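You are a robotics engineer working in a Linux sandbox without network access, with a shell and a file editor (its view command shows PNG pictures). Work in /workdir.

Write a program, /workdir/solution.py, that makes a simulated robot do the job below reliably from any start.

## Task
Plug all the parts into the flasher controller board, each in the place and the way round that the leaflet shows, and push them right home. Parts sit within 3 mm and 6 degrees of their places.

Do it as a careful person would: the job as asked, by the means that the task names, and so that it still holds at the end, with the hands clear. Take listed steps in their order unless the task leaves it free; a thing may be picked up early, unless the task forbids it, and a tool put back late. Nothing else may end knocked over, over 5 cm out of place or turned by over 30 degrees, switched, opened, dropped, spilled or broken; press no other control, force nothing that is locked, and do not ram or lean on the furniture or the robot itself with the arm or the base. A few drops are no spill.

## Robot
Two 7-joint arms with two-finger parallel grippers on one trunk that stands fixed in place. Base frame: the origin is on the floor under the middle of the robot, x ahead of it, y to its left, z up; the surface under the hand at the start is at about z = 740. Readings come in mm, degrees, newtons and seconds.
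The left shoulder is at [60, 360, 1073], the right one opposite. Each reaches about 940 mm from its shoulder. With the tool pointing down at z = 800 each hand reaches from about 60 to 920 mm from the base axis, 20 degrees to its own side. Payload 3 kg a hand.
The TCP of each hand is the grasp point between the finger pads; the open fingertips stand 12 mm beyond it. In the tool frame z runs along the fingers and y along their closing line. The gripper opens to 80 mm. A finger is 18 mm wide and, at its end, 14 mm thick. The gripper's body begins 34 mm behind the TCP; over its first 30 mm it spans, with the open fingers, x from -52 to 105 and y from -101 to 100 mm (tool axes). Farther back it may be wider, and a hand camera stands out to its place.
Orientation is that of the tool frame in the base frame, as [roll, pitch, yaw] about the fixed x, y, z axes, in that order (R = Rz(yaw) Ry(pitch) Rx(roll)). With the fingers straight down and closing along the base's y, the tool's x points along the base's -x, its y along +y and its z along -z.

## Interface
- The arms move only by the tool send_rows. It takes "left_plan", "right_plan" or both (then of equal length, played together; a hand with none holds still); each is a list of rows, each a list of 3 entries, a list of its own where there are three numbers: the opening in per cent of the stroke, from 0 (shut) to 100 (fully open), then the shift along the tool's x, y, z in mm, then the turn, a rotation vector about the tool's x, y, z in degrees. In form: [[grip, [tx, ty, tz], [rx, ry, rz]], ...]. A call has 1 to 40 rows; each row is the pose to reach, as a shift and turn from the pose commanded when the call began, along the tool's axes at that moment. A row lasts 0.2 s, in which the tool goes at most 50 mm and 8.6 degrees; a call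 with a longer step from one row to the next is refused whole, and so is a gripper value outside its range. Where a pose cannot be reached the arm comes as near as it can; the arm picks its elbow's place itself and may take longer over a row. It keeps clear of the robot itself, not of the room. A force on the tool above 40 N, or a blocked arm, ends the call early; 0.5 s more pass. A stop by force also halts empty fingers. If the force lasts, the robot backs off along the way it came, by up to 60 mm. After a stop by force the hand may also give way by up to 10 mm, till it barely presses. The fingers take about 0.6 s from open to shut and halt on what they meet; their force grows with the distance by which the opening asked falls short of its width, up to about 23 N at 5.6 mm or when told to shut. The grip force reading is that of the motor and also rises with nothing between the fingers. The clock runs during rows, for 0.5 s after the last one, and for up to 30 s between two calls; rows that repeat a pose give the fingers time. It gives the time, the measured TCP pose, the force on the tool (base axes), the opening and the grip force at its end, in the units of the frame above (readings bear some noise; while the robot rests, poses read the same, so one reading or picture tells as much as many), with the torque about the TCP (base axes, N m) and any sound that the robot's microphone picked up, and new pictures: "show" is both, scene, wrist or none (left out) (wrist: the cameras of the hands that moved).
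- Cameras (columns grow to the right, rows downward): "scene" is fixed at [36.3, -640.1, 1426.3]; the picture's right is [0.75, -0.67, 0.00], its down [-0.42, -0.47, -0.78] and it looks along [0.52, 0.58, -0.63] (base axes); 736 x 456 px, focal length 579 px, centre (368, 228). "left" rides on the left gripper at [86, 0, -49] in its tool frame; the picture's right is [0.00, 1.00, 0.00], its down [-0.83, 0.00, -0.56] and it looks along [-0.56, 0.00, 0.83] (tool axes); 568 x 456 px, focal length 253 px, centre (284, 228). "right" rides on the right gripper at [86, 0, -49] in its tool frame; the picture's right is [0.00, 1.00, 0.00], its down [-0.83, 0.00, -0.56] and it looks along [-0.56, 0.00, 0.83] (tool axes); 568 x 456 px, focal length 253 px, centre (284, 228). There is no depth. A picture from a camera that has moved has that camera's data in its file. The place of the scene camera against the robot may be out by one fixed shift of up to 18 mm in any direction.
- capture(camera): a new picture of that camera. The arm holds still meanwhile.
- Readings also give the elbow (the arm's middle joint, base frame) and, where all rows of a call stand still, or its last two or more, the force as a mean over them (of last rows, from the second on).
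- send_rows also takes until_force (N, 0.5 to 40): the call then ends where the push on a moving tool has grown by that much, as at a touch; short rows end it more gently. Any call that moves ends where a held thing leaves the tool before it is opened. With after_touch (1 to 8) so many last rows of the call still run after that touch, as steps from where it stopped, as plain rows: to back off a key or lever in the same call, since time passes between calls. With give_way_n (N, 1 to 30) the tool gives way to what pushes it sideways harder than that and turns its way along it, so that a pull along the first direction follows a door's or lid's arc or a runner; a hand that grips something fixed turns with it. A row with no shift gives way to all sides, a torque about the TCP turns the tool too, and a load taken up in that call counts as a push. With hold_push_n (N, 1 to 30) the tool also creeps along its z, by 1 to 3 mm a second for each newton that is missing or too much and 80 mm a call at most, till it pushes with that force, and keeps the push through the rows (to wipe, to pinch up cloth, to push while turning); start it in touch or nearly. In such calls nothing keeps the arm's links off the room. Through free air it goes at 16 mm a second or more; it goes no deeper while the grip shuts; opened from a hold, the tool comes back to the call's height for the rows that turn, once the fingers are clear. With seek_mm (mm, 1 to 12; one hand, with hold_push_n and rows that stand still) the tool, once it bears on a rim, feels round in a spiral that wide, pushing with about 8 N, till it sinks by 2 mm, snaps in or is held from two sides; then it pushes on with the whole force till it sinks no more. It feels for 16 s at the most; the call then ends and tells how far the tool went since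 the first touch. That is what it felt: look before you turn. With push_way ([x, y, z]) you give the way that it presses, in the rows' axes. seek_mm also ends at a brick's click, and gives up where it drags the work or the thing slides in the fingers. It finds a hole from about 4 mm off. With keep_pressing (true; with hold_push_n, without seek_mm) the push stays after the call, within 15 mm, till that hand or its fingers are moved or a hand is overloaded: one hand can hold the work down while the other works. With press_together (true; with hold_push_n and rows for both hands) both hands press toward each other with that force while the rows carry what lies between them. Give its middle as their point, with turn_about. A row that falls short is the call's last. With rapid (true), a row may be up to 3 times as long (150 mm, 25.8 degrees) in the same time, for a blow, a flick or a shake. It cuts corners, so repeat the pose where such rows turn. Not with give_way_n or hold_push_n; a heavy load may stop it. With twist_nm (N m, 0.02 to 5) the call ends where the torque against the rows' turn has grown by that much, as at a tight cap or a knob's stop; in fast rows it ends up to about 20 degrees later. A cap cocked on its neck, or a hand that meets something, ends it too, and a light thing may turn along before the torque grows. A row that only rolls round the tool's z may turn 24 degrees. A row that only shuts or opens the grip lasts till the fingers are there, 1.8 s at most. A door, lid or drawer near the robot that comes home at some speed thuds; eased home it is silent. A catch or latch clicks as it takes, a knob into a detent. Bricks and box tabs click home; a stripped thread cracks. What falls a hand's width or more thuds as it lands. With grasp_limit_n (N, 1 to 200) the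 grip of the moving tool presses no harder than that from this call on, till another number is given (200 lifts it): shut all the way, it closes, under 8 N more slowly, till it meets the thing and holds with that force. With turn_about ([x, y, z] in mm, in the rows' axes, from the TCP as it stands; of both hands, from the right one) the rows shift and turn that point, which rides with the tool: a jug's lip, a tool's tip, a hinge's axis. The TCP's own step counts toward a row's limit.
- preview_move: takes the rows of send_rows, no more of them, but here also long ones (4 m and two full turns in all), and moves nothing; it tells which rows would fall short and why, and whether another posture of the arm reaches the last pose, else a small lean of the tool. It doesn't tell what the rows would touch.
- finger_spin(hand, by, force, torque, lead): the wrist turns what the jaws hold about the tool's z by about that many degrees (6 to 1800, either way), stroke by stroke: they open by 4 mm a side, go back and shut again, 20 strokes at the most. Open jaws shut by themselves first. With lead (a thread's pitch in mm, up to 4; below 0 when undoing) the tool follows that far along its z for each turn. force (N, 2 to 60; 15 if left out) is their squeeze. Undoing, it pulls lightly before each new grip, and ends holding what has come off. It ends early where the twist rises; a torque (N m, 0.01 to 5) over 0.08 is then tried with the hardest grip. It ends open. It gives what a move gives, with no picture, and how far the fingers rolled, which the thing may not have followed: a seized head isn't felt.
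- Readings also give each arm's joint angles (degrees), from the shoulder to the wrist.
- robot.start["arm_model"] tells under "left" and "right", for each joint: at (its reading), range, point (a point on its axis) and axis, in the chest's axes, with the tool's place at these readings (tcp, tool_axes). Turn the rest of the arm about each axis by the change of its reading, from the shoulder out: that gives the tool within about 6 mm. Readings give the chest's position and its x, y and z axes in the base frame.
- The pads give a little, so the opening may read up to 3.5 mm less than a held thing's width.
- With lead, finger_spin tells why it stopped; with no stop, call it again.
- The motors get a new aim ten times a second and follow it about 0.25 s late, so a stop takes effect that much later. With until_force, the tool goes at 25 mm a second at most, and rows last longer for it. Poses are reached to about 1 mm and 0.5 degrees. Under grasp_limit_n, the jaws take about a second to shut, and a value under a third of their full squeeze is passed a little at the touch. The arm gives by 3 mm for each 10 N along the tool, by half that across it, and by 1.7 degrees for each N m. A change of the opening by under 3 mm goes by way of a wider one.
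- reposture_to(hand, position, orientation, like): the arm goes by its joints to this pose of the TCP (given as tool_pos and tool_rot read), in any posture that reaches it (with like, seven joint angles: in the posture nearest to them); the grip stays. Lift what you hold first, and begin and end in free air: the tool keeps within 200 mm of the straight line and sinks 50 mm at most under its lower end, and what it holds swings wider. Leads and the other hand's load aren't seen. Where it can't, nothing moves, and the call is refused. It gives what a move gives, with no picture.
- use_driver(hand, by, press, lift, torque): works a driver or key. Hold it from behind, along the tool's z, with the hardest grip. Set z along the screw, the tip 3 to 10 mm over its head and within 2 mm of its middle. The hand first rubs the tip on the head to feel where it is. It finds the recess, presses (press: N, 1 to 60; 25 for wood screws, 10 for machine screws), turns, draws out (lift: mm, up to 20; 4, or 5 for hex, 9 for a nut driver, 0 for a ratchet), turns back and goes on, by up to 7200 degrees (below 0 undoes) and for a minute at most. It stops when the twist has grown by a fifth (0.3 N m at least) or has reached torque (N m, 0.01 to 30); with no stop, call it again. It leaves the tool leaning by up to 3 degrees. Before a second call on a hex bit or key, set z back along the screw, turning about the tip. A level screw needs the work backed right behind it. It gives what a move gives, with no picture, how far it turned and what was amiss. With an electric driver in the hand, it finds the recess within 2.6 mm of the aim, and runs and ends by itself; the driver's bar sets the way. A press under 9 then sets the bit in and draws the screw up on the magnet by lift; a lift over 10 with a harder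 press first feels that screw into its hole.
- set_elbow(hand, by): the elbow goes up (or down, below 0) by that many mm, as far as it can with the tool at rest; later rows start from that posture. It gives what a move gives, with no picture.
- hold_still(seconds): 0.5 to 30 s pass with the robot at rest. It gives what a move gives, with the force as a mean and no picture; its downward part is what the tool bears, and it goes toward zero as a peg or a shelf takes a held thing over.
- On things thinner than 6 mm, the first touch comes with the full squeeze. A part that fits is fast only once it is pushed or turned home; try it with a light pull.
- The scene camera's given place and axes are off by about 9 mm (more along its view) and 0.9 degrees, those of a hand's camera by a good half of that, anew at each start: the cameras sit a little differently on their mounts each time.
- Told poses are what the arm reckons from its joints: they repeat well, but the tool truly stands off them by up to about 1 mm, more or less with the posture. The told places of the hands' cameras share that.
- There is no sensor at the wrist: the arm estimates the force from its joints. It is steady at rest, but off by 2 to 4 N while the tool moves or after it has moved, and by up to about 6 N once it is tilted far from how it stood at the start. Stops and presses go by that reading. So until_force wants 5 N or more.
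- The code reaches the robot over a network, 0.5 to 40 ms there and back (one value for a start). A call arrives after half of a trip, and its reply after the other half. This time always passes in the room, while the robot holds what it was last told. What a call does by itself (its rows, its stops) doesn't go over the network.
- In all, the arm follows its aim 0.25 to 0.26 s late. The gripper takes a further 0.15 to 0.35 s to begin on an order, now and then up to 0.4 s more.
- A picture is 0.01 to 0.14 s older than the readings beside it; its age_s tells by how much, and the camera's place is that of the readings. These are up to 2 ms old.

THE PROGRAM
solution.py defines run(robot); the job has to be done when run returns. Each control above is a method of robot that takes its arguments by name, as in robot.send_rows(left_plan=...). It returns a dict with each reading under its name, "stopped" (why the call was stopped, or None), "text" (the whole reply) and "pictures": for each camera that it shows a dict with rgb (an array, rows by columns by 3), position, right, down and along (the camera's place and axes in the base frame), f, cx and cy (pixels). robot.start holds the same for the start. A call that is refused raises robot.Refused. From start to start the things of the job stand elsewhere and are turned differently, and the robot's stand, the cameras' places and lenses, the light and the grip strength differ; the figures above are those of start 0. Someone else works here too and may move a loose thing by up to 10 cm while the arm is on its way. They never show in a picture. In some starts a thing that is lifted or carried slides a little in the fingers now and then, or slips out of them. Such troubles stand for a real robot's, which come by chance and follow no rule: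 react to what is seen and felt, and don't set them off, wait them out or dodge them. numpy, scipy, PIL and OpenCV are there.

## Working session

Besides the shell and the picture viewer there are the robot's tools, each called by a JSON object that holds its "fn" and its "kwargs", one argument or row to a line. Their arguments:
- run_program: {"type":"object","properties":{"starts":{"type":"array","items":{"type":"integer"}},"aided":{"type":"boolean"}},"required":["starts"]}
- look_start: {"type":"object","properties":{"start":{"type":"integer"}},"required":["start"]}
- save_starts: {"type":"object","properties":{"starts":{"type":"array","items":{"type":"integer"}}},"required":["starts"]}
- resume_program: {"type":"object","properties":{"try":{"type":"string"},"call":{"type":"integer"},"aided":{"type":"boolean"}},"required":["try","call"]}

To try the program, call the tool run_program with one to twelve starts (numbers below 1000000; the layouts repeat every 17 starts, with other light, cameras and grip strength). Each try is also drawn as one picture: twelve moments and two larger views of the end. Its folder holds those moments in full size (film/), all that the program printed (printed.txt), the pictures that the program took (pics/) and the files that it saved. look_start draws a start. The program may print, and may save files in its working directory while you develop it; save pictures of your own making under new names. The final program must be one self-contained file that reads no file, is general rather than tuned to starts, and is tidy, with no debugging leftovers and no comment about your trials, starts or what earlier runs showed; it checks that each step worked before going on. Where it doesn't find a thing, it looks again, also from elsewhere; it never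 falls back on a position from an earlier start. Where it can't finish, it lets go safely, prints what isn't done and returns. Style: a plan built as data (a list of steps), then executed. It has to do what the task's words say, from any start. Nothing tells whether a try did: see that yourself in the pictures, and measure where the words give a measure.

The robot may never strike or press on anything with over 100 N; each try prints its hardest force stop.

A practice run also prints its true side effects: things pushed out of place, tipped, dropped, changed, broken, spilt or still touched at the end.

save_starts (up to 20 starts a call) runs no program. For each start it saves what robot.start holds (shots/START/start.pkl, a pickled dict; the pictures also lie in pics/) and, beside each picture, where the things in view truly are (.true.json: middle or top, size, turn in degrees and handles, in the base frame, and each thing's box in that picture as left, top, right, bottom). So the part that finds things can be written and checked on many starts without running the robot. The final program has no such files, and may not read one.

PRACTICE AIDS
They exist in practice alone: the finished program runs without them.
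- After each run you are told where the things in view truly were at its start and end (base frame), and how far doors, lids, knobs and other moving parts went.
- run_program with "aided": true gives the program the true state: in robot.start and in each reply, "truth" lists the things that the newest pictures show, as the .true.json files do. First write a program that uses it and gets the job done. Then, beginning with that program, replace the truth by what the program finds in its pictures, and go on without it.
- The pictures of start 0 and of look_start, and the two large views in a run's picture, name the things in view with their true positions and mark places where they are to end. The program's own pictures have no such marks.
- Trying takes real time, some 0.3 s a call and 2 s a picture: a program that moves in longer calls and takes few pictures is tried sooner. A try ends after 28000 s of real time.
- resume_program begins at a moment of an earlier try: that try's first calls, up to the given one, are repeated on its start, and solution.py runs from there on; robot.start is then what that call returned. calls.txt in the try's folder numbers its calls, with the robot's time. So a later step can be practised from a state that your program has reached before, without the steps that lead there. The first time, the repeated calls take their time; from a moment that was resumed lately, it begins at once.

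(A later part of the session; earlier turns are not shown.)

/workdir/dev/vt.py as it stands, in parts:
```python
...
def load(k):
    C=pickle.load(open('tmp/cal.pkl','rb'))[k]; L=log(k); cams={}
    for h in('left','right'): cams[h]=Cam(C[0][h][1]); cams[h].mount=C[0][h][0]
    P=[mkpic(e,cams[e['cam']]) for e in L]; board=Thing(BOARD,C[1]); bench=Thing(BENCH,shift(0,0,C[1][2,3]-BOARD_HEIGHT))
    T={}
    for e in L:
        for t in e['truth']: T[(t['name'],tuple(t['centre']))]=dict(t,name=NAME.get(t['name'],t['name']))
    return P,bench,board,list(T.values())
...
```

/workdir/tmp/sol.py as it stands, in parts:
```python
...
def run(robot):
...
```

View /workdir/tmp/pv.png

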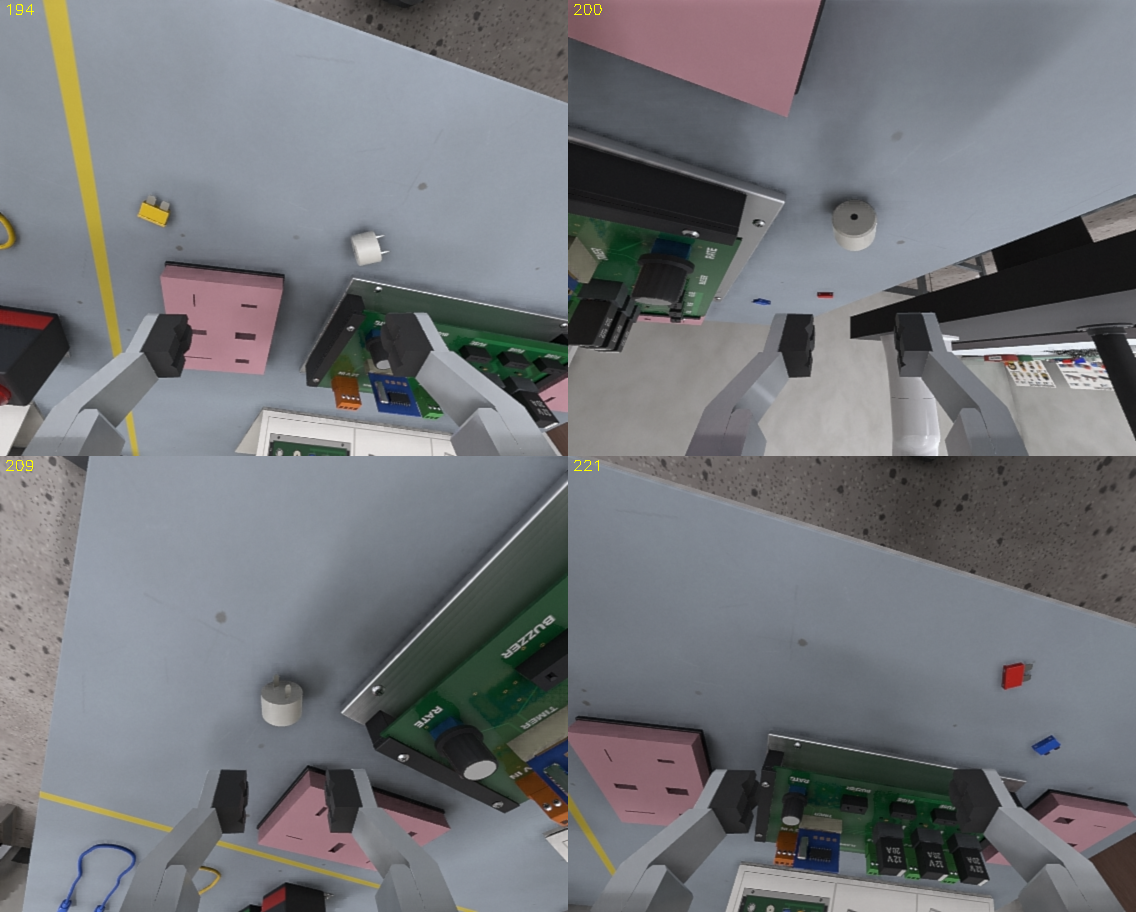

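```bash
cd /workdir; cat > dev/st1.py <<'E'
import sys,glob,pickle,numpy as np
np.set_printoptions(suppress=True,precision=1)
for f in sorted(glob.glob(f'/workdir/runs/{sys.argv[1]}_*/rec.pkl')):
    log,ev=pickle.load(open(f,'rb')); run=f.split('/')[-2]
    out=[]
    for n,(nm,kw,r) in enumerate(log):
        if isinstance(r,str) or nm!='send_rows': continue
        h='left' if 'left_plan' in kw else 'right'
        sock=[e[2]['socket'] for e in ev if e[1]=='choose' and e[0]<n][-1:]
        if sock==['BUZZER'] and kw[h+'_plan'][0][0]==0 and 'until_force' in log[n-1][1] and log[n-1][1].get(h+'_plan',[[0]])[0][0]>0: out.append(f"buz w{r[h+'_width']} z{r[h+'_tool_pos'][2]}")
        s=r['stopped'] or ''
        if '40' in s or 'left the tool' in s or 'block' in s: out.append(f"\n    [{n}] {sock} {[(k,v) for k,v in kw.items() if 'plan' not in k and 'way' not in k]} z{r[h+'_tool_pos'][2]} {r.get('heard')} {s[:110]}")
    print(run,*out)
E
python3 dev/st1.py 013; grep -h "held" runs/013_start*/printed.txt | grep -v "held up" | python3 -c "
import sys,re,numpy as np
rows=[]
for l in sys.stdin:
    v=[np.array(x.split(),float) for x in re.findall(r'\[([^\]]*)\]',l)[1:]]
    if len(v)>=3: rows.append(np.r_[v[0],v[1],v[2]])
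r=np.array(rows); np.set_printoptions(suppress=True,precision=2,linewidth=150)
tot=r[:,:3]+r[:,6:]
print(len(r),'true-prior mean',tot.mean(0),'sd',tot.std(0)); print('true-fit mean',r[:,6:].mean(0),'sd',r[:,6:].std(0))
print('big true moves'); print(r[np.linalg.norm(tot,axis=1)>2.2]); print('big errs'); print(r[np.linalg.norm(r[:,6:],axis=1)>2.2])
"
```

```text
013_start10 buz w21.5 z763.9
013_start11 buz w21.6 z765.6
013_start12 
    [40] ['12 V IN'] [] z826.1 None stopped in row 1 (right hand): the held thing left the tool; the commanded pose is now the measured one buz w21.6 z765.1 
    [231] ['FUSE 3'] [] z753.0 None stopped in row 1 (left hand): the force on the tool passed its limit at 40 N (the readings are from after the  
    [312] ['FUSE 1'] [] z753.4 None stopped in row 1 (left hand): the force on the tool passed its limit at 40 N (the readings are from after the  
    [314] ['FUSE 1'] [] z802.5 None stopped in row 1 (left hand): the held thing left the tool; the commanded pose is now the measured one
013_start13 buz w21.8 z767.8 
    [276] ['FUSE 2'] [] z752.4 None stopped in row 1 (left hand): the force on the tool passed its limit at 40 N (the readings are from after the 
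013_start14 buz w21.6 z764.1
013_start15 buz w21.9 z764.7 
    [255] ['FUSE 2'] [('until_force', 23.0)] z789.4 None stopped in row 9 (left hand): the force on the tool passed its limit at 40 N (the readings are from after the 
013_start16 buz w21.1 z763.1 buz w21.4 z762.1 
    [215] ['BUZZER'] [] z811.1 thud, thud stopped in row 2 (right hand): the held thing left the tool; the commanded pose is now the measured one 
    [365] ['FUSE 2'] [] z825.4 None stopped in row 15 (right hand): the held thing left the tool; the commanded pose is now the measured one
013_start5 
    [40] ['12 V IN'] [] z823.4 None stopped in row 8 (right hand): the held thing left the tool; the commanded pose is now the measured one buz w21.6 z765.2 
    [309] ['FUSE 1'] [] z802.9 None stopped in row 1 (left hand): the held thing left the tool; the commanded pose is now the measured one
013_start6 buz w22.0 z765.3 
    [235] ['FUSE 3'] [] z752.0 None stopped in row 1 (left hand): the force on the tool passed its limit at 40 N (the readings are from after the  
    [236] ['FUSE 3'] [] z757.3 None stopped in row 2 (left hand): the held thing left the tool; the commanded pose is now the measured one 
    [274] ['FUSE 3'] [('until_force', 23.0)] z786.8 snap stopped in row 10 (left hand): the force on the tool passed its limit at 40 N (the readings are from after the
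013_start7 buz w21.8 z764.3
013_start8 buz w21.7 z765.3
013_start9 buz w21.8 z766.6
195 true-prior mean [ 0.18 -0.05  0.14] sd [1.   0.45 0.81]
true-fit mean [ 0.44 -0.02  0.4 ] sd [1.03 0.56 0.68]
big true moves
[[-0.5  0.1  0.4  0.2  1.1  0.3 -1.3  0.3  1.5]
 [ 0.5 -0.   1.4  0.1  0.4  0.1  1.2  1.  -0.2]
 [-1.4  0.  -0.2  0.7  0.2  0.2 -0.9  0.5  1.3]
 [ 0.1 -0.3  0.1 -0.2  0.5  0.1  4.4 -0.   0.2]
 [ 5.2 -0.2  1.   0.3 27.9 -0.1  0.8  0.4 -0.7]
 [ 0.5 -0.   3.   0.5  0.5 -0.1 -0.6  0.3  0.8]
 [-1.4 -0.6 -0.3  2.2  0.6  1.   2.5 -0.3 -2. ]
 [ 0.9 -0.1  1.  -0.1  0.4  0.1 -0.2  0.4  1.1]
 [ 0.8  0.2  0.7 -0.   0.1 -0.  -0.4 -1.1  1.4]
 [-0.1  0.1  0.1 -0.1 -2.2 -0.  -1.2  0.2  2.1]]
big errs
[[-1.3 -0.1 -0.6 -0.2 -0.9  0.3  2.4 -0.2 -0.6]
 [-1.1 -0.  -0.5 -0.3  0.2  0.2  2.1 -0.3 -1.2]
 [-3.2  0.2  1.7 -0.  -3.1  0.1  3.  -1.  -1. ]
 [-0.8  1.6  0.1 -0.2  0.5  0.1  1.9 -1.3 -0.5]
 [-2.7 -1.2  1.9  0.1 -2.7 -0.1  3.3  1.3 -1.8]
 [-0.5  1.7  0.3  0.3 -0.3 -0.2  1.4 -1.8  0.2]
 [-5.7 -0.3  3.1 -0.1 -5.1  0.1  6.6 -0.4 -2.4]
 [-3.9 -0.1  1.5 -0.2 -5.7  0.2  4.5 -0.6 -1. ]
 [ 0.1 -0.3  0.1 -0.2  0.5  0.1  4.4 -0.   0.2]
 [-1.4 -0.6 -0.3  2.2  0.6  1.   2.5 -0.3 -2. ]
 [-3.8  0.3  1.6 -0.1 -5.1  0.2  3.5 -0.2 -1.1]
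 [-0.6 -2.6 -0.8 -0.4  0.9  0.3  0.2  3.1  1.9]
 [-0.1  1.4  0.  -0.  -1.6 -0.1  1.8 -1.5 -0.9]
 [-0.1  0.1  0.1 -0.1 -2.2 -0.  -1.2  0.2  2.1]]
```

```bash
cd /workdir; for s in 6 12 13 15; do echo == $s; awk '/FUSE 3/{p=1} p' runs/013_start$s/printed.txt | grep -v "looked" | cut -c1-130; done; grep -n "27.9\| 4.4 " runs/013_start*/printed.txt
```

```text
== 6
[228] FUSE 3 [404.  57. 742.] up 0.0 l~(-4,-0|-270,-0 w19+9)
[232]   look [-0.   0.3  0.1] merit 0.83 lead 0.0 calls 1
blue fuse for FUSE 3: the left arm was held up: stopped in row 2 (left hand): the held thing left the tool; the commanded pose is 
[245] FUSE 3 [397.  56. 742.] up 0.0 l~(-182,-0|-90,-0 w19+9)
[249]   look [0.2 0.  0.1] merit 0.88 lead 0.0 calls 1
[255]   held [-0.7  0.1 -0.6] [0.1 0.2 0.1] true [-0.  -0.   0.9]
[261]   look [-0.2  0.1 -0.2] merit 0.83 lead 0.0 calls 1
[261] FUSE 3 [677. 318. 742.] up 0.0 l>(-90,-30|-180,58 w19+9)
[265]   look [0.  0.3 0. ] merit 0.75 lead 0.0 calls 1
[271]   held [-3.8  0.3  1.6] [-0.1 -5.1  0.2] true [ 3.5 -0.2 -1.1]
[274]   push True off [ 0.1 -0.7 -4.8] snap 
[277]   seat True [-0.1  1.  -0.1 -0.6 -0.   0.3] merit 0.47 calls 1
[277] FUSE 2 [ 535. -193.  742.] up 0.0 r~(-74,-0|-45,-0 w19+9)
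[282]   look [ 1.6 -0.3  0.3] merit 0.85 lead 0.0 calls 1
[288]   held [ 0.7 -0.2  0. ] [ 0.1  1.9 -0.1] true [-0.2 -0.1  0.5]
[294]   look [0.6 0.1 0.4] merit 0.89 lead 0.0 calls 1
[294] FUSE 2 [391. -50. 743.] up 0.1 r>(-45,42|-0,-45 w19+9)
[298]   look [-0.4 -0.   0.1] merit 0.97 lead 0.0 calls 1
[304]   held [ 0.8 -0.3  0.3] [ 0.3 -0.  -0.3] true [-0.5  0.2  1.3]
[307]   push True off [ 0.3  0.5 -0.7] snap 
[310]   seat True [ 0.1  1.   0.4 -1.3  0.3  1.1] merit 0.84 calls 1
[310] FUSE 1 [637. 237. 742.] up 0.0 l~(-170,-0|-90,0 w19+9)
[318]   look [-0.2 -0.1 -0.2] merit 0.71 lead 0.0 calls 4
[324]   held [-0.5  0.2 -0.5] [ 0.1  0.7 -0. ] true [ 1.6  0.2 -0.1]
[330]   look [ 0.3  0.8 -0.2] merit 0.88 lead 0.0 calls 1
[330] FUSE 1 [391. 286. 742.] up 0.0 r>(89,-30|-180,59 w19+9)
[335]   look [-1.2  0.7  0.6] merit 0.91 lead 0.0 calls 1
[342]   held [-0.6 -2.6 -0.8] [-0.4  0.9  0.3] true [0.2 3.1 1.9]
[345]   push True off [-0.8  2.9 -1.3] snap seek
[348]   seat True [ 0.   0.7  0.  -0.4  0.   0.4] merit 0.66 calls 1
All the parts are plugged in.
== 12
[223] FUSE 3 [720.  34. 742.] up 0.0 l~(14,-0|0,0 w19+9)
[228]   look [-0.  -0.6  0.1] merit 0.93 lead 0.0 calls 1
blue fuse for FUSE 3: it slipped out of the fingers
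[242] FUSE 3 [721.  33. 742.] up 0.0 l~(14,15|-0,15 w19+9)
[246]   look [-1.4  0.   0.1] merit 0.87 lead 0.0 calls 1
[252]   held [ 0.2  0.2 -0.3] [-0.  -0.5  0.2] true [ 0.8 -0.2  0.5]
[258]   look [-0.  -0.5  0.1] merit 0.89 lead 0.0 calls 1
[258] FUSE 3 [438.  62. 742.] up 0.0 l>(-180,45|-0,-43 w19+9)
blue fuse for FUSE 3: it isn't where it was
[270] FUSE 3 [416. 153. 743.] up 0.0 r>(-181,45|-0,-43 w19+9)
[275]   look [-1.3  1.9  0.1] merit 0.94 lead 0.0 calls 1
[282]   held [0.7 0.1 0.9] [-0.7 -1.7  0.2] true [ 0.1 -0.2  0.5]
[285]   push True off [-0.7  0.6 -0.7] snap 
[288]   seat True [ 0.7  0.1  0.3 -0.   0.1 -0.1] merit 0.67 calls 1
[288] FUSE 2 [ 433. -117.  743.] up 0.0 r>(54,42|-0,-46 w19+9)
[292]   look [0.8 1.  0.2] merit 0.97 lead 0.0 calls 1
[298]   held [ 0.7 -0.2  0.9] [ 0.1 -1.7 -0.1] true [-0.4 -0.2  0.5]
[301]   push True off [-0.7  0.2 -0.6] snap 
[304]   seat True [ 0.4  0.3  0.2 -0.  -0.1  0. ] merit 0.84 calls 1
[304] FUSE 1 [472. 317. 743.] up 0.0 l~(12,-0|-45,0 w19+9)
[309]   look [-0.2 -0.4  0.2] merit 0.87 lead 0.0 calls 1
red fuse for FUSE 1: the left arm was held up: stopped in row 1 (left hand): the held thing left the tool; the commanded pose is n
[323] FUSE 1 [472. 316. 742.] up 0.0 l~(-167,-0|0,-0 w19+9)
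[327]   look [-0.2 -0.   0.3] merit 0.96 lead 0.0 calls 1
[335]   held [-0.4  0.3 -0.1] [ 0.2 -0.5 -0. ] true [ 1.2 -0.1  0.7]
[341]   look [-0.3 -0.5 -0.1] merit 0.95 lead 0.0 calls 1
[341] FUSE 1 [438. 222. 742.] up 0.0 r>(-179,45|-0,-43 w19+9)
[346]   look [-1.8  2.5  0.2] merit 0.95 lead 0.0 calls 1
[354]   held [0.1 0.2 0.5] [-0.7 -1.9  0.4] true [-0.2  0.1  0.2]
[357]   push True off [-0.8  0.3 -1. ] snap 
[361]   seat True [ 0.   0.3  0.1 -0.1  0.1 -0. ] merit 0.82 calls 1
All the parts are plugged in.
== 13
[232] FUSE 3 [602.  80. 742.] up 0.0 l~(16,-0|0,0 w19+9)
[236]   look [-0.4  0.4  0.1] merit 0.90 lead 0.0 calls 1
[243]   held [-0.4 -0.2 -0.6] [-0.3  0.3 -0. ] true [-0.   0.1 -0. ]
[249]   look [-0.1  0.2  0.2] merit 0.91 lead 0.0 calls 1
[249] FUSE 3 [629. 222. 742.] up 0.0 r>(-0,-30|-180,59 w19+9)
[254]   look [ 0.7 -0.7  0.4] merit 0.88 lead 0.0 calls 1
[261]   held [ 0.1 -1.1  0.2] [ 0.   0.8 -0.1] true [-0.1  1.1  0.2]
[264]   push True off [ 0.1  0.8 -0.7] snap 
[267]   seat True [-0.2  0.5  0.  -0.3 -0.1  0.1] merit 0.54 calls 1
[267] FUSE 2 [318.  -6. 742.] up 0.0 l~(-160,-0|0,-0 w19+9)
[272]   look [-0.1  0.8  0.2] merit 0.86 lead 0.0 calls 1
yellow fuse for FUSE 2: the fingers shut to 24.6 mm
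[278] FUSE 2 [318.  -5. 742.] up 0.0 l~(21,-0|-180,-0 w19+9)
[282]   look [0.5 0.3 0.4] merit 0.85 lead 0.0 calls 1
[289]   held [-0.1 -0.   0.1] [-0.2  2.3 -0.1] true [ 0.7 -0.3  0.7]
[298]   look [-0.8  0.1  0.2] merit 0.77 lead 0.0 calls 4
[298] FUSE 2 [629. 222. 742.] up 0.0 r>(1,-30|-180,58 w19+9)
[303]   look [ 2.  -0.4  0.7] merit 0.89 lead 0.0 calls 1
[310]   held [-2.7 -1.2  1.9] [ 0.1 -2.7 -0.1] true [ 3.3  1.3 -1.8]
[313]   push True off [-0.2  1.  -4.4] snap 
[320]   seat True [-0.   0.7  0.1 -0.4 -0.  -0.1] merit 0.71 calls 5
[320] FUSE 1 [337.  47. 742.] up 0.0 r~(25,-0|45,-0 w19+9)
[324]   look [0.7 0.2 0.2] merit 0.98 lead 0.0 calls 1
[330]   held [-0.   0.  -0.7] [-0.1  0.6 -0. ] true [-0.2  0.3  0.7]
[336]   look [-0.9  0.2  0. ] merit 0.96 lead 0.0 calls 1
[336] FUSE 1 [ 565. -129.  742.] up 0.0 r>(45,-30|-180,58 w19+9)
[340]   look [ 0.1 -0.5  0.5] merit 0.95 lead 0.0 calls 1
[346]   held [-0.4 -1.3 -1.2] [ 0.   0.6 -0.1] true [-0.5  1.2  1.3]
[349]   push True off [-0.7  0.6  0.6] snap 
[356]   seat False [-0.3  0.5 10.1 -0.2 -0.2 -0.1] merit 0.83 calls 5
[363]   pressed
[368]   seat True [-0.4  0.4  0.4  1.7 -0.1 -0.2] merit 0.86 calls 5
All the parts are plugged in.
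== 15
[209] FUSE 3 [568. 334. 742.] up 0.0 l>(55,-30|-180,58 w19+9)
[214]   look [-0.1 -0.3  0. ] merit 0.83 lead 0.0 calls 1
[222]   held [-5.7 -0.3  3.1] [-0.1 -5.1  0.1] true [ 6.6 -0.4 -2.4]
[225]   push True off [-0.6 -0.2 -7.4] snap 
[229]   seat True [-0.   0.8 -0.  -0.5 -0.  -0.2] merit 0.52 calls 1
[229] FUSE 2 [466.  12. 742.] up 0.0 l>(-61,-30|-180,58 w19+9)
yellow fuse for FUSE 2: it isn't where it was
[240] FUSE 2 [467.  85. 742.] up 0.0 l>(-60,-30|-180,58 w19+9)
[245]   look [-0.3 -0.4  0.3] merit 0.83 lead 0.0 calls 1
[252]   held [-3.9 -0.1  1.5] [-0.2 -5.7  0.2] true [ 4.5 -0.6 -1. ]
[255]   push False off [ 1.7 -0.4 -2.2]  
[258]   held [ 0.1 -0.3  0.1] [-0.2  0.5  0.1] true [ 4.4 -0.   0.2]
[261]   push False off [ 0.2 -1.2 -5. ]  
[264]   held [ 5.2 -0.2  1. ] [ 0.3 27.9 -0.1] true [ 0.8  0.4 -0.7]
[267]   push True off [-0.1  0.1 -3.4] snap 
[275]   seat False [-0.1  0.2  2.7  4.5 -0.9 -0.4] merit 0.84 calls 5
[280]   pressed
[285]   seat True [-0.4  0.5  0.2  1.4 -0.1 -0.5] merit 0.83 calls 5
[285] FUSE 1 [421.  54. 743.] up 0.0 l~(-99,-0|-0,-0 w19+9)
[289]   look [ 0.1 -0.6  0.2] merit 0.93 lead 0.0 calls 1
[296]   held [ 0.1  0.  -0.4] [-0.  -0.4  0.2] true [0.1 0.5 1.2]
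[302]   look [0.1 0.3 0. ] merit 0.93 lead 0.0 calls 1
[302] FUSE 1 [454. 206. 742.] up 0.0 r>(-180,45|0,-43 w19+9)
[307]   look [-0.   1.8  0.2] merit 0.94 lead 0.0 calls 1
[314]   held [ 0.5 -0.2  0.7] [ 0.7 -2.8 -0.2] true [ 0.6  0.4 -0.1]
[317]   push True off [ 0.7 -0.3 -2.1] snap 
[321]   seat True [-0.1  0.5  0.2  0.  -0.  -0. ] merit 0.84 calls 1
All the parts are plugged in.
runs/013_start15/printed.txt:68:[258]   held [ 0.1 -0.3  0.1] [-0.2  0.5  0.1] true [ 4.4 -0.   0.2]
runs/013_start15/printed.txt:70:[264]   held [ 5.2 -0.2  1. ] [ 0.3 27.9 -0.1] true [ 0.8  0.4 -0.7]
```

```bash
cd /workdir; python3 dev/calls.py 013_start6 233 237 10; python3 dev/calls.py 013_start6 250 253 10; python3 dev/calls.py 013_start12 229 233 10;python3 dev/calls.py 013_start12 310 314 10; python3 dev/calls.py 013_start13 273 277 10; python3 dev/calls.py 013_start13 283 287 10; python3 dev/calls.py 013_start13 237 241 10;  python3 - <<'E'
import pickle
log,ev=pickle.load(open('/workdir/runs/013_start13/rec.pkl','rb'))
for n in (274,275,276): print(n,log[n][1],log[n][2]['text'][:300])
E
```

```text
233 l 447.4 2 g35  [407.4, 57.1, 787.3] [-180.   -0.  176.] F [-0.3, 1.4, 1.2] w 27.7  
234 l 450.9 15 g35 {'until': 6.0} [407.3, 57.4, 752.0] [180.   0. 175.] F [-1.5, 1.4, 3.3] w 27.7  
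235 l 452.0 2 g0  [407.2, 57.8, 752.0] [180.  -0. 175.] F [0.1, 2.1, 0.1] w 18.2  stopped in
236 l 452.9 4 g0  [407.1, 57.9, 757.3] [180.   0. 175.] F [0.8, 1.4, 1.1] w 0.0  stopped in
237 l 453.8 2 g0  [407.3, 57.8, 757.2] [180.   0. 175.] F [0.5, 1.8, 2.6] w 0.0  
250 l 474.0 2 g35  [400.3, 55.9, 787.6] [180.   0.  -2.] F [-1.0, 1.0, 1.0] w 28.1  
251 l 477.5 15 g35 {'until': 6.0} [400.7, 55.9, 752.2] [-180.    0.   -2.] F [0.1, 1.3, 3.2] w 28.1  
252 l 478.8 2 g0  [400.8, 55.8, 752.2] [-180.    0.   -2.] F [0.5, 1.2, 4.2] w 18.2  
253 l 480.2 4 g0  [400.6, 55.8, 800.9] [-180.    0.   -2.] F [0.4, 1.8, 0.8] w 18.2  
229 l 428.2 2 g35  [716.9, 31.9, 787.9] [-180.   -0. -166.] F [1.0, -0.8, 1.3] w 27.7  
230 l 431.7 15 g35 {'until': 6.0} [716.7, 32.6, 752.9] [ 180.    0. -166.] F [-2.6, 2.1, 3.6] w 27.7  
231 l 432.7 2 g0  [716.6, 32.7, 753.0] [-180.    0. -166.] F [0.3, 1.0, -0.6] w 20.5  stopped in
232 l 434.0 4 g0  [716.7, 32.0, 802.4] [-180.    0. -166.] F [0.4, 0.9, -1.2] w 0.0  
233 l 438.0 17 g0  [435.0, 61.6, 802.5] [ 180.   -0. -180.] F [2.2, 0.6, -0.2] w 0.0  
310 l 575.1 2 g35  [474.8, 317.5, 787.3] [ 180.    0. -168.] F [1.5, 1.1, 0.1] w 28.3  
311 l 578.6 15 g35 {'until': 6.0} [475.5, 316.1, 752.3] [ 180.    0. -168.] F [0.8, 0.7, 3.8] w 28.4  
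312 l 579.5 2 g0  [475.1, 315.8, 753.4] [ 180.   -0. -168.] F [0.8, -0.1, 2.0] w 18.0  stopped in
313 l 580.8 4 g0  [475.0, 316.0, 802.4] [-180.    0. -168.] F [-0.5, 1.3, -2.4] w 0.0  
314 l 581.5 10 g0  [475.1, 315.6, 802.5] [ 180.    0. -168.] F [0.0, -0.4, -1.7] w 0.0  stopped in
273 l 529.3 2 g35  [320.6, -4.1, 786.9] [-180.    0.   20.] F [-0.7, 0.2, 0.0] w 28.2  
274 l 532.9 15 g35 {'until': 6.0} [321.5, -4.6, 752.2] [-180.    0.   20.] F [0.1, -0.7, 1.2] w 28.2  stopped in
275 l 533.6 1 g35  [321.5, -4.6, 752.2] [-180.    0.   20.] F [-0.1, -0.7, 1.0] w 28.2  
276 l 534.5 2 g0  [321.0, -4.4, 752.4] [180.   0.  20.] F [-1.7, -0.4, -0.3] w 24.6  stopped in
277 l 535.4 2 g38  [321.0, -4.4, 752.3] [180.   0.  20.] F [-1.7, -0.4, -0.2] w 30.6  
283 l 553.5 2 g35  [321.8, -4.3, 787.8] [ 180.    0. -160.] F [-0.8, -0.7, 0.3] w 27.5  
284 l 557.0 15 g35 {'until': 6.0} [321.6, -3.7, 752.1] [ 180.    0. -159.] F [0.0, 1.2, 2.0] w 27.4  
285 l 558.3 2 g0  [321.5, -3.8, 752.1] [-180.    0. -159.] F [-0.2, 0.8, 1.9] w 18.2  
286 l 559.6 4 g0  [321.7, -3.5, 800.0] [ 180.    0. -159.] F [1.3, 1.0, -1.0] w 18.2  
287 l 565.2 25 g0  [562.1, 173.7, 855.1] [180.  -1.  43.] F [-1.7, -1.5, 0.5] w 18.2  
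237 l 459.6 2 g35  [598.8, 79.8, 787.6] [-180.   -0. -164.] F [-0.8, -1.1, 0.8] w 27.5  
238 l 463.5 15 g35 {'until': 6.0} [599.1, 79.6, 752.5] [ 180.    0. -164.] F [-0.1, -0.9, 0.4] w 27.5  stopped in
239 l 464.2 1 g35  [599.1, 79.5, 752.5] [ 180.    0. -164.] F [-0.1, -1.0, 0.4] w 27.5  
240 l 465.5 2 g0  [599.1, 79.5, 752.5] [ 180.    0. -164.] F [0.4, -1.0, 0.2] w 18.2  
241 l 466.9 4 g0  [598.7, 79.6, 801.7] [ 180.    0. -164.] F [-1.3, -1.5, -1.8] w 18.2  
274 {'left_plan': [[np.float64(34.7557251865049), [0.023455308770166994, 0.016008140553950057, 2.3809935071286645], [0.0, -1.7909467775925714e-19, -0.0014624190246870063]], [np.float64(34.7557251865049), [0.07036592631033045, 0.04802442166183596, 7.142980521386221], [0.0, -5.37284033278272e-19, -0.00438725707405641]], [np.float64(34.7557251865049), [0.11727654385049391, 0.08004070276975028, 11.90496753564355], [0.0, -8.954733887969905e-19, -0.0073120951234285384]], [np.float64(34.7557251865049), [0.16418716139077105, 0.1120569838776646, 16.666954549901106], [0.0, -1.2536627443154531e-18, -0.010236933172800874]], [np.float64(34.7557251865049), [0.2110977789309345, 0.1440732649855505, 21.428941564158436], [-5.263136395296806e-15, -5.263539358321765e-15, -0.013161771222161006]], [np.float64(34.7557251865049), [0.2580083964711548, 0.1760895460934364, 26.190928578415992], [-6.432886417071989e-15, -6.433050587193268e-15, -0.016086609271529013]], [np.float64(34.7557251865049), [0.28146370524126496, 0.19209768664740068, 28.571922085544657], [-7.017783811746821e-15, -7.017783811746821e-15, -0.01754902829621353]], [np.float64(34.7557251865049), [0.28146370524126496, 0.19209768664740068, 29.14335065697321], [-7.0177838117468216e-15, -7.0177838117468216e-15, -0.017549028296212684]], [np.float64(34.7557251865049), [0.28146370524126496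, 0.19209768664740068, 30.286207799830322], [-7.0177838117468216e-15, -7.0177838117468216e-15, -0.017549028296212684]], [np.float64(34.7557251865049), [0.28146370524126496, 0.19209768664740068, 31.429064942687546], [-7.0177838117468216e-15, -7.0177838117468216e-15, -0.017549028296212684]], [np.float64(34.7557251865049), [0.28146370524126496, 0.19209768664740068, 32.57192208554466], [-7.0177838117468216e-15, -7.0177838117468216e-15, -0.017549028296212684]], [np.float64(34.7557251865049), [0.28146370524126496, 0.1920976866474149, 33.71477922840177], [-7.0177838117468216e-15, -7.0177838117468216e-15, -0.017549028296212684]], [np.float64(34.7557251865049), [0.28146370524126496, 0.1920976866474149, 34.85763637125899], [-7.0177838117468216e-15, -7.0177838117468216e-15, -0.017549028296212684]], [np.float64(34.7557251865049), [0.28146370524126496, 0.1920976866474149, 36.0004935141161], [-7.0177838117468216e-15, -7.0177838117468216e-15, -0.017549028296212684]], [np.float64(34.7557251865049), [0.28146370524126496, 0.1920976866474149, 36.57192208554466], [-7.0177838117468216e-15, -7.0177838117468216e-15, -0.017549028296212684]]], 'until_force': 6.0} time_s: 532.9
left_tool_pos: [321.5, -4.6, 752.2]
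left_tool_rot: [-180.0, 0.0, 20.5]
left_wrist_force: [0.1, -0.7, 1.2]
left_wrist_torque: [0.12, 0.04, -0.04]
left_width: 28.2
left_grasp_force: 0.1
left_joint angles: [23.2, 29.3, 23.3, 141.1, -44.2, 16.1, -72.7]
left_elbow: [250.1, 243.0, 1311.9]
ri
275 {'left_plan': [[np.float64(34.7557251865049), [0.0, 0.0, -0.2999999999999545], [0.0, 0.0, 0.0]]]} time_s: 533.6
left_tool_pos: [321.5, -4.6, 752.2]
left_tool_rot: [-180.0, 0.0, 20.5]
left_wrist_force: [-0.1, -0.7, 1.0]
left_wrist_torque: [0.12, 0.04, -0.01]
left_width: 28.2
left_grasp_force: 0.1
left_joint angles: [23.2, 29.3, 23.3, 141.1, -44.2, 16.1, -72.7]
left_elbow: [250.1, 243.0, 1311.9]
r
276 {'left_plan': [[0.0, [0.0, 0.0, 0.0], [0.0, 0.0, 0.0]], [0.0, [0.0, 0.0, 0.0], [0.0, 0.0, 0.0]]]} time_s: 534.5
left_tool_pos: [321.0, -4.4, 752.4]
left_tool_rot: [179.8, 0.1, 20.5]
left_wrist_force: [-1.7, -0.4, -0.3]
left_mean force: [-0.44, -0.01, 2.64]
left_wrist_torque: [0.23, -0.13, 0.06]
left_width: 24.6
left_grasp_force: 0.1
left_joint angles: [23.1, 29.2, 23.3, 141.3, -44.3, 15.7, -72.7
```

```bash
cd /workdir; cat > dev/st2.py <<'E'
import sys,glob,pickle,numpy as np
np.set_printoptions(suppress=True,precision=1)
k=0
for f in sorted(glob.glob(f'/workdir/runs/{sys.argv[1]}_*/rec.pkl')):
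    log,ev=pickle.load(open(f,'rb')); run=f.split('/')[-2]
    for n,(nm,kw,r) in enumerate(log[:-4]):
        if isinstance(r,str) or nm!='send_rows' or kw.get('until_force')!=6: continue
        h='left' if 'left_plan' in kw else 'right'
        sock=[e[2]['socket'] for e in ev if e[1]=='choose' and e[0]<n][-1]
        if not sock.startswith('FUSE') or kw[h+'_plan'][0][0]==0: continue
        if r['stopped'] and not k: print(r['stopped']); k=1
        m=n+1
        while log[m][1].get(h+'_plan',[[0]])[0][0]>0 and m<n+4: m+=1
        g=log[m][2]
        print(run[4:],n,sock[-1],'tilt %3.0f'%-r[h+'_tool_rot'][1],'touch' if r['stopped'] else '-    ','z',[log[q][2][h+'_tool_pos'][2] for q in range(n,m+1)],'Fz',[log[q][2][h+'_wrist_force'][2] for q in range(n,m+1)],'w',r[h+'_width'],g[h+'_width'],log[m+1][2][h+'_width'],'40N' if g['stopped'] else '')
E
python3 dev/st2.py 013 | sort -k5,5n
```

```text
start16 320 3 tilt -33 touch z [755.3, 755.3, 755.3] Fz [0.6, 0.3, 0.1] w 27.8 17.9 17.9 
start11 378 1 tilt -30 -     z [755.3, 755.2] Fz [1.3, 3.6] w 28.2 18.0 18.0 
start13 256 3 tilt -30 -     z [754.9, 754.9] Fz [4.2, 4.3] w 28.3 18.2 18.2 
start13 305 2 tilt -30 -     z [755.2, 755.2] Fz [3.6, 3.7] w 28.3 18.2 18.2 
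start13 342 1 tilt -30 -     z [755.4, 755.4] Fz [4.0, 4.3] w 28.2 18.2 18.2 
start15 216 3 tilt -30 touch z [754.8, 754.8, 755.1] Fz [0.8, 0.9, 0.5] w 27.9 18.2 18.2 
start15 247 2 tilt -30 touch z [755.5, 755.4, 755.6] Fz [2.6, 2.4, 2.5] w 27.7 18.2 18.2 
start16 485 2 tilt -30 touch z [754.9, 754.9, 755.0] Fz [-1.0, -1.2, -0.9] w 28.2 17.9 17.9 
start16 503 1 tilt -30 -     z [754.8, 755.1] Fz [5.8, 6.7] w 28.2 17.9 17.9 
start6 267 3 tilt -30 -     z [754.8, 754.8] Fz [3.4, 4.2] w 28.1 18.2 18.2 
start6 337 1 tilt -30 touch z [755.5, 755.5, 755.5] Fz [2.0, 1.5, 1.2] w 28.1 18.2 18.2 
start8 257 3 tilt -30 -     z [755.4, 755.2] Fz [3.3, 2.8] w 27.5 18.1 18.1 
start8 327 1 tilt -30 -     z [755.4, 755.4] Fz [5.1, 4.6] w 27.8 18.1 18.1 
start5 267 2 tilt -15 touch z [753.5, 753.5, 753.5] Fz [0.7, 0.8, 0.8] w 30.4 18.5 18.5 
start10 282 3 tilt  -0 touch z [752.5, 752.5, 752.5] Fz [0.7, 0.9, 0.8] w 27.8 18.0 18.0 
start10 318 1 tilt  -0 -     z [751.8, 752.0] Fz [1.3, 2.9] w 27.5 18.0 18.0 
start11 267 3 tilt   0 -     z [752.6, 752.7] Fz [4.8, 4.6] w 27.9 18.0 18.0 
start11 328 2 tilt   0 -     z [752.4, 752.4] Fz [0.4, 4.8] w 28.4 18.0 18.0 
start11 362 1 tilt  -0 -     z [752.4, 752.8] Fz [2.5, 4.7] w 28.2 18.0 18.0 
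start12 230 3 tilt  -0 -     z [752.9, 753.0] Fz [3.6, -0.6] w 27.7 20.5 0.0 40N
start12 311 1 tilt  -0 -     z [752.3, 753.4] Fz [3.8, 2.0] w 28.4 18.0 0.0 40N
start12 329 1 tilt  -0 touch z [752.5, 752.5, 752.5] Fz [0.3, 0.3, 0.2] w 28.1 18.0 18.0 
start13 238 3 tilt  -0 touch z [752.5, 752.5, 752.5] Fz [0.4, 0.4, 0.2] w 27.5 18.2 18.2 
start13 274 2 tilt  -0 touch z [752.2, 752.2, 752.4] Fz [1.2, 1.0, -0.3] w 28.2 24.6 30.6 40N
start13 284 2 tilt  -0 -     z [752.1, 752.1] Fz [2.0, 1.9] w 27.4 18.2 18.2 
start13 326 1 tilt  -0 -     z [752.5, 752.5] Fz [3.5, 4.1] w 28.2 18.2 18.2 
start14 250 3 tilt   0 -     z [751.5, 751.8] Fz [1.2, 4.4] w 27.8 18.2 18.2 
start15 291 1 tilt   0 touch z [752.5, 752.5, 752.5] Fz [1.1, 1.2, 1.4] w 27.9 18.2 18.2 
start16 344 2 tilt   0 touch z [752.4, 752.4, 752.5] Fz [2.6, 2.3, 2.1] w 28.2 17.9 17.9 
start16 468 2 tilt  -0 touch z [751.9, 751.9, 752.0] Fz [-0.8, -0.6, -0.4] w 28.5 18.2 18.2 
start5 253 2 tilt  -0 -     z [751.4, 751.8] Fz [5.6, 4.7] w 32.8 18.5 24.6 
start5 303 1 tilt  -0 touch z [752.4, 752.4, 752.6] Fz [0.9, 0.8, 0.0] w 28.1 18.3 18.3 
start5 324 1 tilt  -0 touch z [752.4, 752.4, 752.4] Fz [1.4, 1.6, 0.9] w 27.3 18.3 18.3 
start6 234 3 tilt  -0 -     z [752.0, 752.0] Fz [3.3, 0.1] w 27.7 18.2 0.0 40N
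start6 251 3 tilt  -0 -     z [752.2, 752.2] Fz [3.2, 4.2] w 28.1 18.2 18.2 
start6 284 2 tilt   0 -     z [752.6, 752.5] Fz [4.4, 4.5] w 28.5 18.2 18.2 
start6 320 1 tilt   0 -     z [752.2, 752.1] Fz [4.1, 4.5] w 28.1 18.2 18.2 
start7 285 3 tilt  -0 -     z [752.1, 752.1] Fz [3.6, 3.4] w 33.7 18.5 24.8 
start7 305 3 tilt  -0 -     z [752.0, 752.3] Fz [4.6, 2.8] w 30.4 18.5 18.5 
start7 338 2 tilt  -0 touch z [752.3, 752.3, 752.3] Fz [-0.6, -1.0, -0.7] w 28.1 18.2 18.2 
start8 238 3 tilt  -0 touch z [752.5, 752.5, 752.5] Fz [0.7, 0.7, 0.3] w 30.7 18.4 18.4 
start8 275 2 tilt  -0 touch z [752.5, 752.5, 752.5] Fz [3.3, 1.8, 2.0] w 28.1 18.1 18.1 
stopped in row 15 (left hand): the force on the tool changed by as much as was asked; the commanded pose now lies on the row's line, as far along as the tool got
start11 303 2 tilt  15 -     z [754.2, 754.5] Fz [2.7, 3.9] w 33.4 20.9 27.1 
start11 312 2 tilt  15 -     z [754.1, 754.0] Fz [1.3, 3.3] w 33.9 0.0 6.2 
start12 248 3 tilt  15 -     z [754.5, 754.4] Fz [2.8, 3.7] w 27.5 18.0 18.0 
start8 309 1 tilt  15 touch z [754.4, 754.4, 754.4] Fz [1.1, 1.0, 0.9] w 27.4 18.1 18.1 
start10 334 1 tilt  42 touch z [754.6, 754.6, 754.6] Fz [1.5, 1.2, 0.9] w 28.1 18.0 18.0 
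start12 294 2 tilt  42 -     z [755.0, 755.0] Fz [3.6, 3.2] w 28.1 18.0 18.0 
start5 235 3 tilt  42 touch z [755.1, 755.1, 755.1] Fz [0.2, 0.0, 0.1] w 27.9 18.3 18.3 
start6 300 2 tilt  42 -     z [755.3, 755.3] Fz [3.6, 7.7] w 28.5 18.2 18.2 
start7 355 2 tilt  42 -     z [754.9, 755.0] Fz [3.0, 2.7] w 28.1 18.2 18.2 
start10 299 3 tilt  45 touch z [755.4, 755.4, 755.4] Fz [0.0, -0.6, -0.8] w 28.1 18.0 18.0 
start10 419 2 tilt  45 touch z [754.7, 754.7, 754.7] Fz [2.2, 2.2, 2.0] w 27.5 18.0 18.0 
start11 283 3 tilt  45 -     z [755.1, 755.1] Fz [1.3, 0.3] w 27.9 18.0 18.0 
start11 345 2 tilt  45 -     z [755.1, 755.1] Fz [1.4, 0.3] w 28.2 18.0 18.0 
start12 277 3 tilt  45 -     z [755.0, 754.9] Fz [3.1, 2.0] w 27.5 18.0 18.0 
start12 348 1 tilt  45 touch z [754.8, 754.8, 754.9] Fz [-0.1, -0.3, -0.2] w 28.1 18.0 18.0 
start14 266 3 tilt  45 -     z [754.3, 754.3] Fz [0.9, 3.2] w 28.0 18.0 18.0 
start14 284 2 tilt  45 -     z [754.9, 755.0] Fz [2.2, 2.8] w 28.4 18.0 18.0 
start14 303 1 tilt  45 touch z [754.9, 754.9, 754.9] Fz [2.4, 2.6, 2.5] w 27.6 18.2 18.2 
start15 309 1 tilt  45 -     z [755.3, 755.4] Fz [4.9, 4.2] w 27.9 18.2 18.2 
start16 361 2 tilt  45 touch z [755.2, 755.2, 755.1] Fz [-0.6, -0.6, -0.8] w 28.2 17.9 17.9 
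start5 342 1 tilt  45 touch z [754.3, 754.3, 754.2] Fz [1.5, 1.7, 1.2] w 27.5 18.3 18.3 
start7 321 3 tilt  45 -     z [755.0, 754.9] Fz [2.8, 0.3] w 27.1 18.2 18.2 
start7 373 1 tilt  45 -     z [755.1, 754.9] Fz [4.2, 4.7] w 27.7 18.2 18.2 
start8 292 2 tilt  45 -     z [755.2, 755.2] Fz [1.8, 2.3] w 28.0 18.1 18.1 
start9 243 3 tilt  45 touch z [755.2, 755.2, 755.1] Fz [0.4, 0.5, 1.0] w 27.8 18.2 18.2 
start9 279 1 tilt  45 -     z [754.8, 754.8] Fz [3.7, 4.3] w 28.2 18.2 18.2 
start5 285 2 tilt  48 touch z [755.1, 755.2, 755.1] Fz [2.0, 1.7, 1.6] w 28.1 18.3 18.3 
start9 261 2 tilt  48 touch z [754.9, 755.0, 754.9] Fz [1.5, 1.2, 1.0] w 28.2 18.2 18.2 
```

```bash
cd /workdir; python3 dev/calls.py 013_start13 346 368 10 90 | cut -c1-260; awk '/FUSE 3/{p=1} p' runs/013_start10/printed.txt | cut -c1-150; awk '/FUSE 2/{p=1} p' runs/013_start11/printed.txt | grep -v "looked\|held\|look" | cut -c1-150
```

```text
346 capture right [('relay', [485.0, 118.0, 786.0], -90.0, 0), ('red fuse', [442.0, 160.0, 829.0], 90.0, 1), ('relay', [485.0, 160.0, 786.0], -90.0, 1), ('yellow fuse', [443.0, 118.0, 779.0], 90.0, 0)]
347 r 680.5 2 g0  [431.5, 159.1, 822.6] [-180.  -58.    0.] F [-2.8, 3.8, 0.6] w 18.2  
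348 r 684.2 18 g0 {'until': 8.0} [431.9, 159.5, 791.6] [-180.  -58.   -0.] F [-3.3, 4.7, 1.0] w 18.2  stopped in
349 r 687.3 15 g0 {'until': 23.0} [430.8, 159.5, 787.6] [180. -58.   0.] F [-3.8, 6.3, -0.2] w 18.2 snap stopped in
350 r 688.8 2 g30  [431.5, 158.7, 787.6] [-179.  -58.   -1.] F [-4.3, 2.7, 2.4] w 24.2  
351 r 690.1 4 g30  [432.1, 159.2, 837.1] [-179.  -58.   -0.] F [-1.9, 3.8, 0.6] w 24.2  
352 capture right [('relay', [485.0, 118.0, 786.0], -90.0, 0), ('red fuse', [443.0, 160.0, 779.0], 90.0, 1), ('relay', [485.0, 160.0, 786.0], -90.0, 1), ('yellow fuse', [443.0, 118.0, 779.0], 90.0, 0)]
353 r 692.4 7 g30  [434.9, 152.0, 851.5] [-180.  -58.   40.] F [0.0, 1.9, -0.7] w 24.2  
354 capture right [('relay', [485.0, 118.0, 786.0], -90.0, 0), ('red fuse', [443.0, 160.0, 779.0], 90.0, 1), ('relay', [485.0, 160.0, 786.0], -90.0, 1), ('yellow fuse', [443.0, 118.0, 779.0], 90.0, 0)]
355 r 695.8 12 g30  [433.9, 166.8, 852.3] [-180.  -58.  -40.] F [-2.7, 3.0, 1.2] w 24.2  
356 capture right [('red fuse', [443.0, 160.0, 779.0], 90.0, 1), ('relay', [485.0, 160.0, 786.0], -90.0, 1), ('yellow fuse', [443.0, 118.0, 779.0], 90.0, 0)]
357 l 697.9 2 g0  [399.9, 560.0, 1049.8] [-180.    0. -180.] F [0.1, 0.0, -1.1] w 0.0  
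358 r 700.4 10 g30  [499.9, -59.2, 1000.8] [180.  -0. -40.] F [0.6, 2.1, 0.1] w 24.2  
359 r reposture [399.6, -560.0, 1050.2] None
360 l 705.9 12 g0  [441.8, 159.7, 861.7] [180.   0. 150.] F [-0.8, 0.6, -1.3] w 0.0  
361 l 712.0 28 g0 {'until': 23.0} [443.1, 160.1, 800.6] [-180.    0.  150.] F [-1.4, 0.3, 10.6] w 0.0  
362 l 713.5 5 g0  [441.6, 159.7, 858.3] [180.  -0. 150.] F [-1.4, 0.5, -0.6] w 0.0  
363 l 714.4 2 g0  [443.0, 159.4, 862.1] [180.  -0. 150.] F [-1.7, 0.5, -1.5] w 0.0  
364 capture left [('red fuse', [443.0, 160.0, 779.0], 90.0, 0), ('relay', [485.0, 160.0, 786.0], -90.0, 1)]
365 l 716.7 7 g0  [443.2, 160.6, 877.9] [-180.   -0. -170.] F [-0.1, 0.6, -0.5] w 0.0  
366 capture left []
367 l 720.4 13 g0  [441.9, 158.9, 876.7] [180.  -0. 110.] F [-1.9, -0.2, -0.9] w 0.0  
368 capture left []
[275] FUSE 3 [526. 121. 742.] up 0.0 l~(22,-0|-135,-0 w19+9)
[280]   look [ 0.1 -0.4  0.4] merit 0.82 lead 0.0 calls 1
[287]   held [-0.1  0.  -0.5] [ 0.3  0.1 -0.3] true [0.3 0.  0.6]
[293]   look [-0.7  0.8  0.1] merit 0.69 lead 0.0 calls 1
[293] FUSE 3 [485.  30. 742.] up 0.0 l>(-135,45|0,-43 w19+9)
[297]   look [ 0.2 -0.5  0.2] merit 0.92 lead 0.0 calls 1
[304]   held [ 0.4 -0.2  0.3] [ 0.5 -0.9 -0.3] true [0.6 0.  0.3]
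[307]   push True off [ 0.1 -0.2 -0.5] snap 
[311]   seat True [ 0.4  0.3  0.4 -0.   0.1 -0. ] merit 0.68 calls 1
[311] FUSE 2 NONE
[311] FUSE 1 [ 774. -131.  742.] up 0.0 r~(-3,-0|-0,-0 w19+9)
[316]   look [-0.3 -0.1  0.1] merit 0.89 lead 0.0 calls 1
[322]   held [-0.1  0.2  0.3] [-0.3 -0.1  0.4] true [0.3 0.4 0.1]
[328]   look [ 0.1 -0.   0.2] merit 0.90 lead 0.0 calls 1
[328] FUSE 1 [471. -82. 742.] up 0.0 r>(-1,42|0,-46 w19+9)
[332]   look [0.2 0.1 0.1] merit 0.95 lead 0.0 calls 1
[339]   held [0.1 0.1 0.6] [-0.4 -2.2  0.2] true [0.4 0.2 0.1]
[342]   push True off [-0.1  0.3 -0. ] snap 
[345]   seat True [ 0.2  0.4  0.1  0.1 -0.   0. ] merit 0.82 calls 1
[380]   looked 14 missing [] last ('yellow fuse', array([ 398., -293.,  742.]), np.float64(0.66))
[380] stock 1 0.66 []
[380] FUSE 2 NONE
[413]   looked 14 missing [] last ('yellow fuse', array([ 398., -293.,  742.]), np.float64(0.69))
[413] stock 1 0.69 []
[413] FUSE 2 [ 398. -293.  742.] up 0.0 r>(-77,45|0,-43 w19+9)
[417]   look [ 1.7 -0.8  0.3] merit 0.92 lead 0.0 calls 1
[424]   held [ 0.9 -0.3  1.1] [ 0.7 -0.6 -0.7] true [ 0.3 -0.   0.3]
[427]   push True off [-0.4  0.3 -0.1] snap 
[430]   seat True [ 0.1  0.3  0.1  0.  -0.   0. ] merit 0.78 calls 1
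All the parts are plugged in.
[296] FUSE 2 [806. -32. 743.] up 0.0 r~(-193,15|40,15 w25+9)
yellow fuse for FUSE 2: the fingers shut to 20.9 mm
[306] FUSE 2 [804. -33. 742.] up 0.0 r~(-173,15|-30,15 w25+9)
yellow fuse for FUSE 2: the fingers shut to 0.0 mm
[315] FUSE 2 [805. -35. 743.] up 0.0 r~(67,-15|75,-15 w25+9)
yellow fuse for FUSE 2: it isn't where it was
[322] FUSE 2 [780. -48. 743.] up 0.0 r~(-173,-0|45,-0 w19+9)
[338] FUSE 2 [517. -50. 743.] up 0.0 l>(-135,45|0,-44 w19+9)
[352]   push True off [ 0.7 -1.  -2.7] snap 
[356]   seat True [-0.3  0.1  0.2  0.   0.1  0. ] merit 0.76 calls 1
[356] FUSE 1 [838. 311. 743.] up 0.0 l~(-106,-0|0,0 w19+9)
[372] FUSE 1 [535. 175. 743.] up 0.0 l>(0,-30|-180,58 w19+9)
[386]   push True off [ 0.2 -0.6 -4.3] snap 
[392]   seat True [ 0.1  0.7  0.1 -0.4  0.   0. ] merit 0.76 calls 3
All the parts are plugged in.
```

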